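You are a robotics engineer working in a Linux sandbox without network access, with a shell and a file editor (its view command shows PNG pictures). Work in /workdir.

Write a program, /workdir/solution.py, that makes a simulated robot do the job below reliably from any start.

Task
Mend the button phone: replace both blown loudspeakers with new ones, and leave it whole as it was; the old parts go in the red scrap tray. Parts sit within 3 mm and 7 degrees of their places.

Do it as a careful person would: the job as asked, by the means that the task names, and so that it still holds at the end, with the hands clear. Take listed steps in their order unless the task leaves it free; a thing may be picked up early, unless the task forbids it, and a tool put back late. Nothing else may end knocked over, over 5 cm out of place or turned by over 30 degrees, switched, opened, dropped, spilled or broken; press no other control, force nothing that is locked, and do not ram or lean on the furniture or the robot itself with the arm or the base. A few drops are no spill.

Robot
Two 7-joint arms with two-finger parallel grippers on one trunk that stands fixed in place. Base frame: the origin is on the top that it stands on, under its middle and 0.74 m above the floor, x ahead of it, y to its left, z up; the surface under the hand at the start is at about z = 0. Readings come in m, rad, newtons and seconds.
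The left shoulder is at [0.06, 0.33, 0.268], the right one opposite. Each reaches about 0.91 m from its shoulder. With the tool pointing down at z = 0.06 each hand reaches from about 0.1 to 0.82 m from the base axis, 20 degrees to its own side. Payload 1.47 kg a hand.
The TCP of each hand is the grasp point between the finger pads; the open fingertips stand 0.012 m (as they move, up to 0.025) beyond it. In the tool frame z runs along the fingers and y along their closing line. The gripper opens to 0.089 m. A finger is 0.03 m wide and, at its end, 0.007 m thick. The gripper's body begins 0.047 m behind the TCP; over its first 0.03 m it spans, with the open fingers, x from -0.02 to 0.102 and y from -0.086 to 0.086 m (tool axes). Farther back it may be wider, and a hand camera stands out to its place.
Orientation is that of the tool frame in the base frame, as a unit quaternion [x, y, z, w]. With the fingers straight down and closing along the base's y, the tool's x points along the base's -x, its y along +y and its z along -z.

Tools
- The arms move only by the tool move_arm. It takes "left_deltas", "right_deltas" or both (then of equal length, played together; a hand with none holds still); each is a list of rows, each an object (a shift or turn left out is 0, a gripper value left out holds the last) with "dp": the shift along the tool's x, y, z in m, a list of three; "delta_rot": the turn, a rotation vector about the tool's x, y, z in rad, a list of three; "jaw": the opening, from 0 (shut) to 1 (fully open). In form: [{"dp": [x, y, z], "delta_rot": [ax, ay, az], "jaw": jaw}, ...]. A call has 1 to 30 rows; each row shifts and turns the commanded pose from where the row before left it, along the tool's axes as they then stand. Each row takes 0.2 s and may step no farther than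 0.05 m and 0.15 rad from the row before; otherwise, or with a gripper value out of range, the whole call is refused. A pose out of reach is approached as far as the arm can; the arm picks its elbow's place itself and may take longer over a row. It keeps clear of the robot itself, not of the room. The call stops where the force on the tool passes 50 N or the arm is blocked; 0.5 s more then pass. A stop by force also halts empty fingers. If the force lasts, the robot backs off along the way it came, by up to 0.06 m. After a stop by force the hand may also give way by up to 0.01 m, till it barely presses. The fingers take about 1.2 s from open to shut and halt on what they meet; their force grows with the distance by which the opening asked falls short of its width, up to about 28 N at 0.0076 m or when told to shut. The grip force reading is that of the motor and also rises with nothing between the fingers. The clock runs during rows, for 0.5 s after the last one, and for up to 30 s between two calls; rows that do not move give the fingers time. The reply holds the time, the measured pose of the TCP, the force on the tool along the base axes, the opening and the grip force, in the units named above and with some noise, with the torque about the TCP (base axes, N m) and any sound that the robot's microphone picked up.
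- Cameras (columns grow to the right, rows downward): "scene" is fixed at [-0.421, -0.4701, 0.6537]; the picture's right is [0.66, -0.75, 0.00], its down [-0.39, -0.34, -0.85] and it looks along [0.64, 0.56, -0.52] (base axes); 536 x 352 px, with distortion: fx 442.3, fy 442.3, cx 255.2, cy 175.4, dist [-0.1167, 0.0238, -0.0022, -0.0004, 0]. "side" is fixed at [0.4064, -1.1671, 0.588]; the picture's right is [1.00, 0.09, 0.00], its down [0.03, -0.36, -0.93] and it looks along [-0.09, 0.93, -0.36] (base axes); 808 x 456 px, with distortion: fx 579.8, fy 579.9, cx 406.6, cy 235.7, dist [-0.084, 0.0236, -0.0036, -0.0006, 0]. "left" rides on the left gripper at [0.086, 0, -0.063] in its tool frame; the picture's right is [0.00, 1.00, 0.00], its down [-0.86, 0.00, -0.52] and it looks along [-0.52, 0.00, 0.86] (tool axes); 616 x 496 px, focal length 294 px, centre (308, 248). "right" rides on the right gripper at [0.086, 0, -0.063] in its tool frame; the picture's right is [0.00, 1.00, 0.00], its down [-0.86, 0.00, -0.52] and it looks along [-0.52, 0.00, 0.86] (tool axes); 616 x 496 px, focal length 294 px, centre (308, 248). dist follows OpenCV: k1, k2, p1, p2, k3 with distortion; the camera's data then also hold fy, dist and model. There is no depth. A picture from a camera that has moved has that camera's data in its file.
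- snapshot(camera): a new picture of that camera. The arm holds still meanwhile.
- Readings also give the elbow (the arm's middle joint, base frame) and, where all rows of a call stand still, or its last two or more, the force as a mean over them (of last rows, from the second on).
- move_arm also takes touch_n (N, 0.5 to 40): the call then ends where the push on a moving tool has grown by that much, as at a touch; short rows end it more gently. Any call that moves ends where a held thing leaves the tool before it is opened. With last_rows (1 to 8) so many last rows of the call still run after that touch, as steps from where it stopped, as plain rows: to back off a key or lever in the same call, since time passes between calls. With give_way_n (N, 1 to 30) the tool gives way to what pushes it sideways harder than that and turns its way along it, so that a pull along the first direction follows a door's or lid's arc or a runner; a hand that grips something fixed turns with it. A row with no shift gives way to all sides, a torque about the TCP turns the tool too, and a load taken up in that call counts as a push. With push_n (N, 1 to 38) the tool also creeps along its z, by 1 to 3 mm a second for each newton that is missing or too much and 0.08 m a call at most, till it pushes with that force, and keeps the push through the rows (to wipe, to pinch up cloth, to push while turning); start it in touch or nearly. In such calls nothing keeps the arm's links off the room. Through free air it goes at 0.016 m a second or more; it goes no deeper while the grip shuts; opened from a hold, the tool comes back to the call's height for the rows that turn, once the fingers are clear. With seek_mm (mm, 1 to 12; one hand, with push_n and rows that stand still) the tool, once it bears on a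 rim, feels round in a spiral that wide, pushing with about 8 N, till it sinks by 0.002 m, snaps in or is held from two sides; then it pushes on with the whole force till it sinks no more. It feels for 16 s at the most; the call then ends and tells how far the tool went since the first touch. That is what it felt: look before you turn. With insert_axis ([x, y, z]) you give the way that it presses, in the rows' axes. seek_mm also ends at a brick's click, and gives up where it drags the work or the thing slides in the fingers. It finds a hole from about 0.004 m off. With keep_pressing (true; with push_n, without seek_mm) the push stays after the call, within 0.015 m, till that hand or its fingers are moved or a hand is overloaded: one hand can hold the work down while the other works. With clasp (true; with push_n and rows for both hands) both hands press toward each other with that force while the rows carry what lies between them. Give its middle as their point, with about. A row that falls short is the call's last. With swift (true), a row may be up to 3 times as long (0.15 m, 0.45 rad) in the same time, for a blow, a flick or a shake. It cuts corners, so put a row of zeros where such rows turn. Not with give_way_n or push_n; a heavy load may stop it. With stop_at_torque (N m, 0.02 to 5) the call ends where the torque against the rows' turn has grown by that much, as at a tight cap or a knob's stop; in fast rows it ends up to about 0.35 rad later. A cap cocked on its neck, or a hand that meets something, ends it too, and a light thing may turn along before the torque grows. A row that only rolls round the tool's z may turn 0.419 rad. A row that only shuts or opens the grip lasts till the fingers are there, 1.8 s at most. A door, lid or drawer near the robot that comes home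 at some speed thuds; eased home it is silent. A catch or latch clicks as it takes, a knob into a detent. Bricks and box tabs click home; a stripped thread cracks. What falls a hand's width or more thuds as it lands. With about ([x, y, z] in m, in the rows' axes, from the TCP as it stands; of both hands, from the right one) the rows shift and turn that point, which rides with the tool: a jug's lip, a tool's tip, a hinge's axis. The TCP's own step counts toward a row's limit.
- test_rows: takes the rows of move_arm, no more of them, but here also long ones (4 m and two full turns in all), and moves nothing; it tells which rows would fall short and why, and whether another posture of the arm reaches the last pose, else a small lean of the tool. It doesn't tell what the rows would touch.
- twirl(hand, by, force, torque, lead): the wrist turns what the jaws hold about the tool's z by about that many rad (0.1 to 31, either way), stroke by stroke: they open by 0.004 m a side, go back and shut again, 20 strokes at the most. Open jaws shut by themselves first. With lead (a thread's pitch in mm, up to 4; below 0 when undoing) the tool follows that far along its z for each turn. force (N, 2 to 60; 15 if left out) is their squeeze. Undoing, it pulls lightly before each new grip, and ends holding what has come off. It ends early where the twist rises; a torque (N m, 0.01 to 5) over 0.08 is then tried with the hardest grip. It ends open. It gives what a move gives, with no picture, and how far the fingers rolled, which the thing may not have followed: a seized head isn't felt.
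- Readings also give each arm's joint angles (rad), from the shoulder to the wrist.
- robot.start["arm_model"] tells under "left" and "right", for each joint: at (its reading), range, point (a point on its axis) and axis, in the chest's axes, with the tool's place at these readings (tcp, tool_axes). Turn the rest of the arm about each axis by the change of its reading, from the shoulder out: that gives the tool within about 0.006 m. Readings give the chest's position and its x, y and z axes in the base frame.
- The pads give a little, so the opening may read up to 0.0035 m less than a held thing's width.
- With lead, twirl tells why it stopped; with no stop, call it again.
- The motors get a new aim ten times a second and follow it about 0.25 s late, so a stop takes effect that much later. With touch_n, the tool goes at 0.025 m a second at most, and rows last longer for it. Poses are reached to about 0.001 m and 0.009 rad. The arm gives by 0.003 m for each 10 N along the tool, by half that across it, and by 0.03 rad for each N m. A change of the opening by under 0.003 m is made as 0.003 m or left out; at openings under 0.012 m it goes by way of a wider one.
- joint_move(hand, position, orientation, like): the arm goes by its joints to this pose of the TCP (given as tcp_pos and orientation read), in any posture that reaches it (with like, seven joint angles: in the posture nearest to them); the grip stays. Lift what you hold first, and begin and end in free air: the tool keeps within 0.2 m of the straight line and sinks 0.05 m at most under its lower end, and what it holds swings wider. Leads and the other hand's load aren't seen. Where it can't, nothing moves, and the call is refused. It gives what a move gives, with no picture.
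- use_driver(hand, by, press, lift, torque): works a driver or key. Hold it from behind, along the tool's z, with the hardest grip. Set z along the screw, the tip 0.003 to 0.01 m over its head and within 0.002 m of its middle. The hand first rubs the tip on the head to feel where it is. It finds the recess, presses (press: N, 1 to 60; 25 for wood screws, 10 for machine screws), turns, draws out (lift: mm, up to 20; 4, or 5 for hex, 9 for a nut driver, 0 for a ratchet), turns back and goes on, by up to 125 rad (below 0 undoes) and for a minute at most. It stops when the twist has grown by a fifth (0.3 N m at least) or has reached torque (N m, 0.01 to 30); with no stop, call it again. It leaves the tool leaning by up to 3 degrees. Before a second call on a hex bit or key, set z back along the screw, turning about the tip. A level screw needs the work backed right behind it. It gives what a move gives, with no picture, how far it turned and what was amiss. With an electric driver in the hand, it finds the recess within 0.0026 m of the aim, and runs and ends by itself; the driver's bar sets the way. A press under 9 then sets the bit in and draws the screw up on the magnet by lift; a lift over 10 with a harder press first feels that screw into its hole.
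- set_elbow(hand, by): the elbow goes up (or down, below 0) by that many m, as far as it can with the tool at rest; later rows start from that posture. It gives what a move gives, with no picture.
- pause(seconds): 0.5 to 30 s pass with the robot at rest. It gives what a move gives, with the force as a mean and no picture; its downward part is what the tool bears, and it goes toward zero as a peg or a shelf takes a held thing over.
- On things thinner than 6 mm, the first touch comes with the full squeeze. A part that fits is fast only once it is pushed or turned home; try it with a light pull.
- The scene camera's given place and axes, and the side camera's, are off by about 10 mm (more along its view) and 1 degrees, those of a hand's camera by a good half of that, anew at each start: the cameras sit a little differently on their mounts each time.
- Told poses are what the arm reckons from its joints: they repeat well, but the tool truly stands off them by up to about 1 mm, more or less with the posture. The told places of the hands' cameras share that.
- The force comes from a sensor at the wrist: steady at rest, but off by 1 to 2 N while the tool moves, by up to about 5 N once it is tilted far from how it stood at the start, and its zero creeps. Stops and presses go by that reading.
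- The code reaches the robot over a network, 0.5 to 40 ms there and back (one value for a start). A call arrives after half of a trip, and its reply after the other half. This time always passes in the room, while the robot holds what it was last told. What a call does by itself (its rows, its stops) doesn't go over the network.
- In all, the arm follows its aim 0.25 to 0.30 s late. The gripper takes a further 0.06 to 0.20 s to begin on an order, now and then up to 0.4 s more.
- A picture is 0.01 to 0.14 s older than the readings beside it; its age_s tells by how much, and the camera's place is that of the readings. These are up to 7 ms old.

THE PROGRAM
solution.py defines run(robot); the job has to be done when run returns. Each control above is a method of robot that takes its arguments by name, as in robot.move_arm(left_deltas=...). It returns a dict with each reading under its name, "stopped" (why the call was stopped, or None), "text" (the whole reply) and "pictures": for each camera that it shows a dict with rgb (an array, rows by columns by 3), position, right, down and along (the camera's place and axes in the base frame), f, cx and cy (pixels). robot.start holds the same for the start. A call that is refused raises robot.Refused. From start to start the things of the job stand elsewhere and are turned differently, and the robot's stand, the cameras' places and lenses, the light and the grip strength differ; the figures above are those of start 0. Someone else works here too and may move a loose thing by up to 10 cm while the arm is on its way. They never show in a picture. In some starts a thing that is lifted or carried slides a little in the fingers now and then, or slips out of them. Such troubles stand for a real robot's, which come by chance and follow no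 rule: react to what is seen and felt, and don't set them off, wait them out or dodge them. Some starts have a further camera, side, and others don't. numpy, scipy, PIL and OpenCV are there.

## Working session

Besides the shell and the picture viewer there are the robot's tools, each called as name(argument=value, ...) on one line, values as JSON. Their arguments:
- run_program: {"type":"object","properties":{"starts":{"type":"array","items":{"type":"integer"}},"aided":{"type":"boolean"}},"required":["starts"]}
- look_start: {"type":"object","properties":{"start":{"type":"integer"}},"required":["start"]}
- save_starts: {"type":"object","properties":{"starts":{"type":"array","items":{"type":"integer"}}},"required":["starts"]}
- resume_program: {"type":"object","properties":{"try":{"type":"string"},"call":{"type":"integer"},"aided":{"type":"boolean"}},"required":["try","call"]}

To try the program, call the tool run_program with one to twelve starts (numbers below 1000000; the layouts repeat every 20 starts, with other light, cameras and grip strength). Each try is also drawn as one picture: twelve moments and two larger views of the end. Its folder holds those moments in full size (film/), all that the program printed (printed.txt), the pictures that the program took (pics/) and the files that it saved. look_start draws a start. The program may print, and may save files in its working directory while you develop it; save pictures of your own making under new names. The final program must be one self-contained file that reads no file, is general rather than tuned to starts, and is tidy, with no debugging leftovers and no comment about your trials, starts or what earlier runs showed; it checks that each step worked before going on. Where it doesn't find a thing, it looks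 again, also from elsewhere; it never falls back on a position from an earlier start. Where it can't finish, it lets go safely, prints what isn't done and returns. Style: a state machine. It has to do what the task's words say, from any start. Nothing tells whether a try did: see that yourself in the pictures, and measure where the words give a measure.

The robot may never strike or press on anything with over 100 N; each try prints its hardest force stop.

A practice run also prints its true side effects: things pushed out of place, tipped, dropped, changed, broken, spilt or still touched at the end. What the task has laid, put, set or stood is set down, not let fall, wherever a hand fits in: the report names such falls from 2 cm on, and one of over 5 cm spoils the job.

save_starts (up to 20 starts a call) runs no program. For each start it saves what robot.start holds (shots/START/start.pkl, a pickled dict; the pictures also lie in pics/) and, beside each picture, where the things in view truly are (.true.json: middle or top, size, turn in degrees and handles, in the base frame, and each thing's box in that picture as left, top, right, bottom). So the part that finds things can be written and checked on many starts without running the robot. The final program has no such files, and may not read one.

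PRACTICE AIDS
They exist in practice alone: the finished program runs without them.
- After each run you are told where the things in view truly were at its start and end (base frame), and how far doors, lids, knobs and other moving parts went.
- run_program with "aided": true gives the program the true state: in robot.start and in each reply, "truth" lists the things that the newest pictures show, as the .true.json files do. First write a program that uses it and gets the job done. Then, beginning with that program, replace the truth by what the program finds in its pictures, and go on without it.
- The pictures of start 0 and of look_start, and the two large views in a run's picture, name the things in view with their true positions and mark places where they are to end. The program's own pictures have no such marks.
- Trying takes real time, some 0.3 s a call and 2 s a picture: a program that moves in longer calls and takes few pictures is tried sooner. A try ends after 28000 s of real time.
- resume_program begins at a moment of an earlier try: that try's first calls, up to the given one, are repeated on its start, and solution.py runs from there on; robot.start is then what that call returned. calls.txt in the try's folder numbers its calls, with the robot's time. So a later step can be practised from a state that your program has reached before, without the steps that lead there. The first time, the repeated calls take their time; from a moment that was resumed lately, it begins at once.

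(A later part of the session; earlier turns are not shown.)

run_program(starts=[56,76,63,96,83,46,50,51,52,54,55,57], aided=true)

```text
start 56: the program ran to its end; ended at 478 s after 766 calls; force stops 0; side effects: none; picture: runs/031_start56/film.png
truly, at the start (base frame, m): new loudspeaker middle [0.333, 0.015, 0.01], turned -157.0 degrees; new loudspeaker middle [0.353, -0.153, 0.005], turned 105.0 degrees; button phone body middle [0.175, 0.16, 0.024], turned -90.0 degrees; green back cover middle [0.175, 0.16, 0.038], turned -90.0 degrees; red scrap tray top [0.175, -0.225, 0.004], turned -90.0 degrees; button phone leaflet middle [0.426, 0.297, 0.133], turned -89.0 degrees; spares board middle [0.286, -0.017, 0.004], turned -60.0 degrees
truly, at the end (base frame, m): new loudspeaker middle [0.333, 0.015, 0.01], turned -157.0 degrees; new loudspeaker middle [0.353, -0.153, 0.005], turned 105.0 degrees; thick phone battery middle [0.413, -0.003, 0.006], turned -90.0 degrees; button phone body middle [0.175, 0.16, 0.024], turned -90.0 degrees; grey inner cover middle [0.052, 0.111, 0.007], turned 0.0 degrees; green back cover middle [0.164, -0.047, 0.008], turned -90.0 degrees; blown loudspeaker middle [-0.089, -0.134, 0.005], turned -106.0 degrees; blown loudspeaker middle [0.179, -0.209, 0.009], turned -59.0 degrees; red scrap tray top [0.175, -0.225, 0.004], turned -90.0 degrees; button phone leaflet middle [0.425, 0.299, 0.133], turned -89.0 degrees; spares board middle [0.286, -0.017, 0.004], turned -60.0 degrees; red scrap tray middle [0.175, -0.225, 0.013], turned -90.0 degrees
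real 1437s; done 11; ['trouble: the left hand cannot scrap the blown loudspeaker', 'trouble: the right hand cannot scrap the blown loudspeaker', 'trouble: the left hand cannot scrap the blown loudspeaker', 'trouble: the right hand cannot scrap the blown loudspeaker', 'trouble: the left hand cannot scrap the blown loudspeaker', 'trouble: the right hand cannot scrap the blown loudspeaker', 'trouble: the fingers missed the blown loudspeaker', 'trouble: the left hand cannot scrap the blown loudspeaker', 'trouble: the blown loudspeaker has slipped out', 'trouble: the right hand cannot scrap the blown loudspeaker', 'trouble: the left hand cannot scrap the blown loudspeaker', 'trouble: the right hand cannot scrap the blown loudspeaker']

start 76: the program ran to its end; ended at 522 s after 760 calls; force stops 0; side effects: none; picture: runs/031_start76/film.png
truly, at the start (base frame, m): new loudspeaker middle [0.333, 0.015, 0.01], turned -157.0 degrees; new loudspeaker middle [0.353, -0.153, 0.005], turned 105.0 degrees; button phone body middle [0.175, 0.16, 0.024], turned -90.0 degrees; green back cover middle [0.175, 0.16, 0.038], turned -90.0 degrees; red scrap tray top [0.175, -0.225, 0.004], turned -90.0 degrees; button phone leaflet middle [0.426, 0.297, 0.133], turned -89.0 degrees; spares board middle [0.286, -0.017, 0.004], turned -60.0 degrees
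truly, at the end (base frame, m): new loudspeaker middle [0.333, 0.015, 0.01], turned -157.0 degrees; new loudspeaker middle [0.353, -0.153, 0.005], turned 105.0 degrees; thick phone battery middle [0.417, 0.001, 0.006], turned -90.0 degrees; button phone body middle [0.175, 0.16, 0.024], turned -90.0 degrees; grey inner cover middle [0.048, 0.112, 0.007], turned 0.0 degrees; green back cover middle [0.16, -0.06, 0.008], turned -90.0 degrees; blown loudspeaker middle [0.432, -0.128, 0.005], turned 11.0 degrees; blown loudspeaker middle [0.181, -0.192, 0.009], turned -90.0 degrees; red scrap tray top [0.175, -0.225, 0.004], turned -90.0 degrees; red scrap tray middle [0.175, -0.225, 0.013], turned -90.0 degrees; spares board middle [0.286, -0.017, 0.004], turned -60.0 degrees; mug middle [0.59, -0.46, 0.048], turned 50.0 degrees
real 1435s; done 12; ['trouble: the left hand cannot scrap the blown loudspeaker', 'trouble: the fingers missed the blown loudspeaker', 'trouble: the right hand cannot scrap the blown loudspeaker', 'trouble: the left hand cannot scrap the blown loudspeaker', 'trouble: the right hand cannot scrap the blown loudspeaker', 'trouble: the left hand cannot scrap the blown loudspeaker', 'trouble: it found no way there; nothing moved', 'trouble: the right hand cannot scrap the blown loudspeaker', 'trouble: the left hand cannot scrap the blown loudspeaker', 'trouble: the right hand cannot scrap the blown loudspeaker', 'trouble: the blown loudspeaker is not where it seemed to be', 'trouble: the blown loudspeaker is not where it seemed to be']

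start 63: the program ran to its end; ended at 380 s after 283 calls; force stops 0; side effects: none; picture: runs/031_start63/film.png
truly, at the start (base frame, m): new loudspeaker middle [0.119, -0.209, 0.005], turned 42.0 degrees; new loudspeaker middle [0.332, -0.394, 0.005], turned -124.0 degrees; button phone body middle [0.223, -0.117, 0.024], turned -45.0 degrees; green back cover middle [0.223, -0.117, 0.038], turned -45.0 degrees; red scrap tray top [0.495, -0.389, 0.004], turned -45.0 degrees; button phone leaflet middle [0.413, -0.024, 0.133], turned -42.0 degrees; spares board middle [0.378, -0.272, 0.004], turned -45.0 degrees; red scrap tray middle [0.495, -0.389, 0.013], turned -45.0 degrees
truly, at the end (base frame, m): new loudspeaker middle [0.258, -0.151, 0.033], turned -118.0 degrees; new loudspeaker middle [0.189, -0.082, 0.033], turned 120.0 degrees; button phone body middle [0.223, -0.117, 0.024], turned -45.0 degrees; green back cover middle [0.223, -0.117, 0.038], turned -45.0 degrees; blown loudspeaker middle [0.495, -0.398, 0.009], turned 121.0 degrees; blown loudspeaker middle [0.466, -0.37, 0.009], turned -45.0 degrees; red scrap tray top [0.495, -0.389, 0.004], turned -45.0 degrees; button phone leaflet middle [0.413, -0.024, 0.133], turned -42.0 degrees; spares board middle [0.378, -0.272, 0.004], turned -45.0 degrees
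real 881s; done 12; ['trouble: the new loudspeaker sits badly between the fingers', 'trouble: stopped in row 3 (right hand): the held thing left the tool; the commanded pose i']

start 96: the program ran to its end; ended at 476 s after 741 calls; force stops 0; side effects: none; picture: runs/031_start96/film.png
truly, at the start (base frame, m): new loudspeaker middle [0.333, 0.015, 0.01], turned -157.0 degrees; new loudspeaker middle [0.353, -0.153, 0.005], turned 105.0 degrees; button phone body middle [0.175, 0.16, 0.024], turned -90.0 degrees; green back cover middle [0.175, 0.16, 0.038], turned -90.0 degrees; red scrap tray top [0.175, -0.225, 0.004], turned -90.0 degrees; button phone leaflet middle [0.426, 0.297, 0.133], turned -89.0 degrees; spares board middle [0.286, -0.017, 0.004], turned -60.0 degrees; red scrap tray middle [0.175, -0.225, 0.013], turned -90.0 degrees
truly, at the end (base frame, m): new loudspeaker middle [0.333, 0.015, 0.01], turned -157.0 degrees; new loudspeaker middle [0.353, -0.153, 0.005], turned 105.0 degrees; thick phone battery middle [0.272, 0.116, 0.006], turned -90.0 degrees; button phone body middle [0.175, 0.16, 0.024], turned -90.0 degrees; grey inner cover middle [0.048, 0.111, 0.007], turned 0.0 degrees; green back cover middle [0.16, -0.052, 0.008], turned -90.0 degrees; blown loudspeaker middle [0.488, -0.108, 0.005], turned 56.0 degrees; blown loudspeaker middle [0.183, -0.194, 0.009], turned -90.0 degrees; red scrap tray top [0.175, -0.225, 0.004], turned -90.0 degrees; spares board middle [0.286, -0.017, 0.004], turned -60.0 degrees; mug middle [0.59, -0.46, 0.048], turned 50.0 degrees; red scrap tray middle [0.175, -0.225, 0.013], turned -90.0 degrees; button phone leaflet middle [0.432, 0.301, 0.133], turned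 -88.0 degrees
real 1363s; done 12; ['trouble: the left hand cannot scrap the blown loudspeaker', 'trouble: the right hand cannot scrap the blown loudspeaker', 'trouble: the left hand cannot scrap the blown loudspeaker', 'trouble: the right hand cannot scrap the blown loudspeaker', 'trouble: the left hand cannot scrap the blown loudspeaker', 'trouble: the left hand did not arrive', 'trouble: stopped in row 3 (left hand): the held thing left the tool; the commanded pose is', 'trouble: the right hand cannot scrap the blown loudspeaker', 'trouble: the left hand cannot scrap the blown loudspeaker', 'trouble: it found no way there; nothing moved', 'trouble: the right hand cannot scrap the blown loudspeaker', 'trouble: the left hand cannot scrap the blown loudspeaker']

start 83: the program ran to its end; ended at 390 s after 280 calls; force stops 0; side effects: none; picture: runs/031_start83/film.png
truly, at the start (base frame, m): new loudspeaker middle [0.119, -0.209, 0.005], turned 42.0 degrees; new loudspeaker middle [0.332, -0.394, 0.005], turned -124.0 degrees; button phone body middle [0.223, -0.117, 0.024], turned -45.0 degrees; green back cover middle [0.223, -0.117, 0.038], turned -45.0 degrees; red scrap tray top [0.495, -0.389, 0.004], turned -45.0 degrees; button phone leaflet middle [0.413, -0.024, 0.133], turned -42.0 degrees; red scrap tray middle [0.495, -0.389, 0.013], turned -45.0 degrees; spares board middle [0.378, -0.272, 0.004], turned -45.0 degrees
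truly, at the end (base frame, m): new loudspeaker middle [0.258, -0.152, 0.033], turned -170.0 degrees; new loudspeaker middle [0.188, -0.082, 0.033], turned 114.0 degrees; button phone body middle [0.223, -0.117, 0.024], turned -45.0 degrees; green back cover middle [0.223, -0.117, 0.038], turned -45.0 degrees; blown loudspeaker middle [0.494, -0.399, 0.009], turned 134.0 degrees; blown loudspeaker middle [0.468, -0.373, 0.009], turned -45.0 degrees; red scrap tray top [0.495, -0.389, 0.004], turned -45.0 degrees; button phone leaflet middle [0.413, -0.024, 0.133], turned -42.0 degrees; spares board middle [0.378, -0.272, 0.004], turned -45.0 degrees
real 942s; done 11; ['trouble: the new loudspeaker sits badly between the fingers']

start 46: the program ran to its end; ended at 345 s after 278 calls; force stops 0; side effects: none; picture: runs/031_start46/film.png
truly, at the start (base frame, m): new loudspeaker middle [0.226, 0.001, 0.009], turned 69.0 degrees; new loudspeaker middle [0.39, 0.193, 0.005], turned -27.0 degrees; button phone body middle [0.275, 0.16, 0.024], turned -90.0 degrees; green back cover middle [0.275, 0.16, 0.038], turned -90.0 degrees; red scrap tray top [0.275, -0.225, 0.004], turned -90.0 degrees; button phone leaflet middle [0.563, 0.054, 0.133], turned -97.0 degrees; red scrap tray middle [0.275, -0.225, 0.013], turned -90.0 degrees; spares board middle [0.161, -0.053, 0.004], turned -117.0 degrees
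truly, at the end (base frame, m): new loudspeaker middle [0.276, 0.111, 0.033], turned -56.0 degrees; new loudspeaker middle [0.276, 0.209, 0.033], turned 39.0 degrees; button phone body middle [0.275, 0.16, 0.024], turned -90.0 degrees; green back cover middle [0.275, 0.16, 0.038], turned -90.0 degrees; red scrap tray top [0.275, -0.225, 0.004], turned -90.0 degrees; button phone leaflet middle [0.563, 0.054, 0.133], turned -97.0 degrees; spares board middle [0.161, -0.053, 0.004], turned -117.0 degrees
real 810s; done 11; ['trouble: the new loudspeaker sits badly between the fingers', 'trouble: the fingers missed the new loudspeaker']

start 50: the program ran to its end; ended at 365 s after 278 calls; force stops 0; side effects: none; picture: runs/031_start50/film.png
truly, at the start (base frame, m): new loudspeaker middle [0.186, 0.137, 0.005], turned -75.0 degrees; new loudspeaker middle [0.151, 0.094, 0.005], turned 78.0 degrees; button phone body middle [0.275, 0.16, 0.024], turned -90.0 degrees; green back cover middle [0.275, 0.16, 0.038], turned -90.0 degrees; red scrap tray top [0.275, -0.225, 0.004], turned -90.0 degrees; button phone leaflet middle [0.511, 0.062, 0.133], turned -97.0 degrees; spares board middle [0.275, -0.06, 0.004], turned -90.0 degrees; red scrap tray middle [0.275, -0.225, 0.013], turned -90.0 degrees
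truly, at the end (base frame, m): new loudspeaker middle [0.275, 0.209, 0.033], turned -12.0 degrees; new loudspeaker middle [0.275, 0.111, 0.033], turned 77.0 degrees; button phone body middle [0.275, 0.16, 0.024], turned -90.0 degrees; green back cover middle [0.275, 0.16, 0.038], turned -90.0 degrees; red scrap tray top [0.275, -0.225, 0.004], turned -90.0 degrees; button phone leaflet middle [0.511, 0.062, 0.133], turned -97.0 degrees; spares board middle [0.275, -0.06, 0.004], turned -90.0 degrees
real 846s; done 13; ['trouble: stopped in row 3 (left hand): the held thing left the tool; the commanded pose is']

start 51: the program ran to its end; ended at 292 s after 233 calls; force stops 0; side effects: none; picture: runs/031_start51/film.png
truly, at the start (base frame, m): new loudspeaker middle [0.356, 0.199, 0.005], turned 13.0 degrees; new loudspeaker middle [0.323, -0.024, 0.013], turned -29.0 degrees; button phone body middle [0.275, 0.16, 0.024], turned -90.0 degrees; green back cover middle [0.275, 0.16, 0.038], turned -90.0 degrees; red scrap tray top [0.275, -0.225, 0.004], turned -90.0 degrees; button phone leaflet middle [0.605, 0.138, 0.133], turned -107.0 degrees; spares board middle [0.287, -0.063, 0.004], turned -90.0 degrees; red scrap tray middle [0.275, -0.225, 0.013], turned -90.0 degrees
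truly, at the end (base frame, m): new loudspeaker middle [0.275, 0.209, 0.033], turned -6.0 degrees; new loudspeaker middle [0.275, 0.11, 0.033], turned -125.0 degrees; button phone body middle [0.275, 0.16, 0.024], turned -90.0 degrees; green back cover middle [0.275, 0.16, 0.038], turned -90.0 degrees; blown loudspeaker middle [0.268, -0.232, 0.009], turned -90.0 degrees; blown loudspeaker middle [0.268, -0.192, 0.009], turned -90.0 degrees; red scrap tray top [0.275, -0.225, 0.004], turned -90.0 degrees; spares board middle [0.287, -0.063, 0.004], turned -90.0 degrees; button phone leaflet middle [0.605, 0.138, 0.133], turned -107.0 degrees
real 694s; done 10; []

start 52: the program ran to its end; ended at 291 s after 240 calls; force stops 0; side effects: none; picture: runs/031_start52/film.png
truly, at the start (base frame, m): new loudspeaker middle [0.361, 0.014, 0.005], turned 125.0 degrees; new loudspeaker middle [0.154, 0.052, 0.005], turned 47.0 degrees; button phone body middle [0.275, 0.16, 0.024], turned -90.0 degrees; green back cover middle [0.275, 0.16, 0.038], turned -90.0 degrees; red scrap tray top [0.275, -0.225, 0.004], turned -90.0 degrees; button phone leaflet middle [0.516, 0.041, 0.133], turned -98.0 degrees; spares board middle [0.275, -0.06, 0.004], turned -90.0 degrees; red scrap tray middle [0.275, -0.225, 0.013], turned -90.0 degrees
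truly, at the end (base frame, m): new loudspeaker middle [0.275, 0.209, 0.033], turned -145.0 degrees; new loudspeaker middle [0.275, 0.111, 0.033], turned 56.0 degrees; button phone body middle [0.275, 0.16, 0.024], turned -90.0 degrees; green back cover middle [0.275, 0.16, 0.038], turned -90.0 degrees; blown loudspeaker middle [0.268, -0.193, 0.009], turned -90.0 degrees; red scrap tray top [0.275, -0.225, 0.004], turned -90.0 degrees; button phone leaflet middle [0.516, 0.041, 0.133], turned -98.0 degrees; spares board middle [0.275, -0.06, 0.004], turned -90.0 degrees
real 702s; done 10; []

start 54: the program ran to its end; ended at 334 s after 265 calls; force stops 0; side effects: none; picture: runs/031_start54/film.png
truly, at the start (base frame, m): new loudspeaker middle [0.16, -0.091, 0.005], turned -159.0 degrees; new loudspeaker middle [0.423, -0.035, 0.009], turned -114.0 degrees; button phone body middle [0.275, 0.16, 0.024], turned -90.0 degrees; green back cover middle [0.275, 0.16, 0.038], turned -90.0 degrees; red scrap tray top [0.275, -0.225, 0.004], turned -90.0 degrees; spares board middle [0.345, -0.017, 0.004], turned -61.0 degrees; red scrap tray middle [0.275, -0.225, 0.013], turned -90.0 degrees; button phone leaflet middle [0.629, 0.181, 0.133], turned -90.0 degrees
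truly, at the end (base frame, m): new loudspeaker middle [0.274, 0.111, 0.033], turned -155.0 degrees; new loudspeaker middle [0.275, 0.209, 0.033], turned 132.0 degrees; button phone body middle [0.275, 0.16, 0.024], turned -90.0 degrees; green back cover middle [0.275, 0.16, 0.038], turned -90.0 degrees; red scrap tray top [0.275, -0.225, 0.004], turned -90.0 degrees; spares board middle [0.345, -0.017, 0.004], turned -61.0 degrees; button phone leaflet middle [0.629, 0.181, 0.133], turned -90.0 degrees
real 789s; done 11; ['trouble: the new loudspeaker sits badly between the fingers', 'trouble: the fingers missed the inner cover']

start 55: the program ran to its end; ended at 286 s after 236 calls; force stops 0; side effects: none; picture: runs/031_start55/film.png
truly, at the start (base frame, m): new loudspeaker middle [0.205, -0.085, 0.013], turned -148.0 degrees; new loudspeaker middle [0.13, -0.007, 0.013], turned -97.0 degrees; button phone body middle [0.275, 0.16, 0.024], turned -90.0 degrees; green back cover middle [0.275, 0.16, 0.038], turned -90.0 degrees; red scrap tray top [0.275, -0.225, 0.004], turned -90.0 degrees; button phone leaflet middle [0.588, 0.273, 0.133], turned -89.0 degrees; red scrap tray middle [0.275, -0.225, 0.013], turned -90.0 degrees; spares board middle [0.172, -0.045, 0.004], turned -101.0 degrees
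truly, at the end (base frame, m): new loudspeaker middle [0.275, 0.208, 0.033], turned -54.0 degrees; new loudspeaker middle [0.275, 0.111, 0.033], turned -144.0 degrees; button phone body middle [0.275, 0.16, 0.024], turned -90.0 degrees; green back cover middle [0.275, 0.16, 0.038], turned -90.0 degrees; blown loudspeaker middle [0.269, -0.231, 0.009], turned -90.0 degrees; blown loudspeaker middle [0.267, -0.194, 0.009], turned -91.0 degrees; red scrap tray top [0.275, -0.225, 0.004], turned -90.0 degrees; spares board middle [0.172, -0.045, 0.004], turned -101.0 degrees; button phone leaflet middle [0.588, 0.273, 0.133], turned -89.0 degrees
real 693s; done 10; []

start 57: the program ran to its end; ended at 308 s after 235 calls; force stops 0; side effects: none; picture: runs/031_start57/film.png
truly, at the start (base frame, m): new loudspeaker middle [0.131, 0.066, 0.005], turned -13.0 degrees; new loudspeaker middle [0.349, 0.124, 0.005], turned -175.0 degrees; button phone body middle [0.275, 0.16, 0.024], turned -90.0 degrees; green back cover middle [0.275, 0.16, 0.038], turned -90.0 degrees; red scrap tray top [0.275, -0.225, 0.004], turned -90.0 degrees; button phone leaflet middle [0.517, 0.091, 0.133], turned -98.0 degrees; spares board middle [0.275, -0.06, 0.004], turned -90.0 degrees; red scrap tray middle [0.275, -0.225, 0.013], turned -90.0 degrees
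truly, at the end (base frame, m): new loudspeaker middle [0.274, 0.111, 0.033], turned -34.0 degrees; new loudspeaker middle [0.275, 0.209, 0.033], turned -96.0 degrees; button phone body middle [0.275, 0.16, 0.024], turned -90.0 degrees; green back cover middle [0.275, 0.16, 0.038], turned -90.0 degrees; blown loudspeaker middle [0.268, -0.23, 0.009], turned -90.0 degrees; blown loudspeaker middle [0.268, -0.194, 0.009], turned -90.0 degrees; red scrap tray top [0.275, -0.225, 0.004], turned -90.0 degrees; button phone leaflet middle [0.517, 0.091, 0.133], turned -98.0 degrees; spares board middle [0.275, -0.06, 0.004], turned -90.0 degrees
real 728s; done 10; []
```

```bash
cd /workdir; wc -l src/*; ls runs | tail -20
```

```text
  141 src/a_geom.py
  114 src/b_view.py
   88 src/c_fit.py
  241 src/d_models.py
  201 src/e_arm.py
   76 src/f_bench.py
  786 src/g_job.py
 1647 total
030_start44
030_start45
030_start47
030_start49
030_start53
030_start56
030_start63
030_start76
031_start46
031_start50
031_start51
031_start52
031_start54
031_start55
031_start56
031_start57
031_start63
031_start76
031_start83
031_start96
```

```bash
cd /workdir; cat src/e_arm.py
```

```text
# ---------------------------------------------------------------- arms

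SHOULDER = (0.06, 0.33)
FULL_OPENING = 0.089
WRIST_RANGE = np.radians(150)   # of its roll, to either side
HIGH = 0.36                     # height of the TCP at which the hand is above all things
CRAMPED = 0.22                  # closer than this to the shoulder, the elbow has to swing out


def fingertip(opening):
    """How far the fingertips stand beyond the TCP."""
    return np.interp(opening, [0, 0.022, 0.03, 0.04, 0.05, 0.06, 0.075, 0.089],
                     [0.0248, 0.0255, 0.0252, 0.0245, 0.0232, 0.0213, 0.0177, 0.0127])


def overlook(x, y, height):
    """The pose at which the camera, on the robot's side of the hand, looks straight down."""
    tool = hand_pose((0, 0, 0), np.pi, (0, CAMERA_PITCH, 0))
    return shifted(tool, (x, y, height) - (tool @ CAMERA_MOUNT)[:3, 3])


class Arm:
    """One arm with its gripper and camera, moved to absolute poses."""

    def __init__(self, robot, side):
        self.robot, self.side = robot, side
        self.sign = 1 if side == "left" else -1
        self.shoulder = np.array([SHOULDER[0], self.sign * SHOULDER[1]])
        self.handy = hand_pose((0.3, self.sign * 0.08, HIGH), -self.sign * np.pi / 2)
        self.reading = robot.start
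        self.mount, self.calibrated = CAMERA_MOUNT.copy(), False
        self.start_afresh()

    def start_afresh(self):
        """Takes the measured pose as the commanded one, from which the rows count."""
        self.aim = self.pose
        self.doubt = 1.0        # variance of the aim, relative to that of one reading
        self.heading = self.azimuth(self.aim) + self.sign * self.read("joint angles")[6]

    def read(self, name):
        return self.reading[f"{self.side}_{name}"]

    @property
    def pose(self):
        turn = Rotation.from_quat(self.read("orientation")).as_rotvec()
        return frame(self.read("tcp_pos"), turn)

    @property
    def opening(self):
        return self.read("grip_width")

    @property
    def elbow_out(self):
        """Whether the elbow stands well to the side of the line from the shoulder to the hand."""
        along = flat(*self.shoulder, 0, self.azimuth(self.aim))
        return abs(apply(inverse(along), self.read("elbow"))[1]) > 0.08

    def stretch(self, pose):
        return np.linalg.norm(pose[:2, 3] - self.shoulder)

    def azimuth(self, pose):
        x, y = pose[:2, 3] - self.shoulder
        return np.arctan2(y, x)

    def twist(self, pose):
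        """About how far the wrist has to roll from its middle for this pose."""
        return wrap(heading_and_lean(pose)[0] - self.azimuth(pose))

    def path(self, targets, step, turn_step=0.14):
        """Poses at short steps through the targets, and the wound-up heading at their end."""
        poses, last = [self.aim], self.aim
        heading = self.heading + wrap(heading_and_lean(last)[0] - self.heading)
        for target in targets:
            lean, new_lean = heading_and_lean(last)[1], heading_and_lean(target)[1]
            roll = wrap(heading_and_lean(target)[0] - heading)
            shift = target[:3, 3] - last[:3, 3]
            if abs(roll) > 0.3 or np.linalg.norm(shift[:2]) > 0.05:
                roll = self.azimuth(target) + self.twist(target) - heading
            angle = abs(roll) + np.linalg.norm(new_lean - lean)
            count = max(1, int(np.ceil(max(np.linalg.norm(shift) / step, angle / turn_step))))
            for part in np.arange(1, count + 1) / count:
                poses.append(hand_pose(last[:3, 3] + part * shift, heading + part * roll,
                                       lean + part * (new_lean - lean)))
            last, heading = target, heading + roll
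        return poses, heading

    @staticmethod
    def rows(poses):
        steps = [inverse(a) @ b for a, b in zip(poses, poses[1:])]
        return [{"dp": s[:3, 3].tolist(), "delta_rot": turn_of(s).tolist()} for s in steps]

    def reaches(self, *targets):
        """Whether the arm can go through these poses; nothing moves."""
        for step, turn_step in ((0.1, 0.4), (0.2, 0.8), (0.4, 1.5)):
            rows = self.rows(self.path(targets, step, turn_step)[0])
            if len(rows) <= 30:
                try:
                    reply = self.robot.test_rows(**{f"{self.side}_deltas": rows})
                except self.robot.Refused:
                    break
                return "fall short" not in reply["text"]
        return False

    def send(self, rows, **options):
        self.reading = self.robot.move_arm(**{f"{self.side}_deltas": rows}, **options)
        return self.reading["stopped"]

    def follow(self, targets, step, opening=None, rest=0, **options):
        """Goes straight from target to target; returns why the move was cut short, or None."""
        poses, heading = self.path(targets, step)
        rows = self.rows(poses + poses[-1:] * rest)
        if opening is not None:
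            rows[0]["jaw"] = opening / FULL_OPENING
        stopped = None
        while rows and not stopped:
            stopped, rows = self.send(rows[:30], **options), rows[30:]
        if not stopped:
            self.doubt += 0.05 + (gap(self.aim, targets[-1])[0] / 0.1) ** 2
            self.aim, self.heading = targets[-1], heading
        return stopped

    def move(self, *targets, step=0.04, opening=None, rest=0):
        """Goes through free air, and makes sure of the arrival."""
        stopped = self.follow(targets, step, opening, rest)
        distance, angle = gap(self.pose, self.aim)
        if stopped or distance > 0.004 or angle > 0.03:
            self.start_afresh()
            if stopped:
                raise Trouble(stopped)
            raise OutOfReach(f"the {self.side} hand did not arrive")
        self.doubt /= self.doubt + 1
        error = inverse(self.aim) @ self.pose
        self.aim = self.aim @ frame(self.doubt * error[:3, 3], self.doubt * turn_of(error))

    def travel(self, *targets, step=0.04, **options):
        """A longer move.  An elbow that has swung out is raised as soon as there is room for it."""
        poses = self.path(targets, step)[0][1:]
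        while self.elbow_out:
            self.reading = self.robot.set_elbow(hand=self.side, by=0.4)
            self.doubt += 1
            if not self.elbow_out or len(poses) < 3:
                break
            self.move(*poses[:2])
            poses = poses[2:]
        self.move(*poses, **options)

    def rise(self, height):
        """Goes up to this height; where the arm gets stuck, it edges toward its handiest spot."""
        for _ in range(8):
            if self.aim[2, 3] > height - 0.005:
                return
            try:
                self.travel(at_height(self.aim, height))
            except OutOfReach:
                if self.aim[2, 3] < 0.07:
                    raise
                way = self.handy[:3, 3] - self.aim[:3, 3]
                self.move(shifted(self.aim, 0.03 * way * (1, 1, 0) / apart(self.handy, self.aim)))
        raise OutOfReach(f"the {self.side} hand cannot rise")

    def feel(self, target, force=3.0, step=0.001):
        """Goes slowly and without turning toward the target; returns whether something was met."""
        way = target[:3, 3] - self.aim[:3, 3]
        if self.follow([shifted(self.aim, way)], step, touch_n=force):
            done = (self.pose - self.aim)[:3, 3] @ way / (way @ way)
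            self.aim = shifted(self.aim, done * way)
            self.doubt += 1
            return True
        return False

    def swing(self, target):
        """Goes by the joints, high above the bench, into the posture with the elbow up."""
        self.rise(HIGH)
        posture = [-self.sign * self.azimuth(target), -0.3, 0, 2.1, 0, 1.3,
                   self.sign * self.twist(target)]
        self.reading = self.robot.joint_move(
            hand=self.side, position=target[:3, 3].tolist(), like=posture,
            orientation=Rotation.from_matrix(target[:3, :3]).as_quat().tolist())
        self.start_afresh()
        if self.reading["stopped"]:
            raise Trouble(f"the {self.side} arm was stopped ({self.reading['stopped']})")

    def set_opening(self, opening):
        self.send([{"jaw": opening / FULL_OPENING}])

    def heard(self, sound):
        return any(line.startswith("heard") and sound in line
                   for line in self.reading["text"].splitlines())

    def look(self):
        picture = self.robot.snapshot(camera=self.side)["pictures"][self.side]
        return View(picture, self.pose[:3, 3], self.mount)

    def looks_past_fingers(self):
        """Two views, of which one shows what the fingers hide in the other."""
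        for opening in sorted((FULL_OPENING, 0.015), key=lambda width: abs(width - self.opening)):
            if abs(opening - self.opening) > 0.01:
                self.set_opening(opening)
            yield self.look()
```

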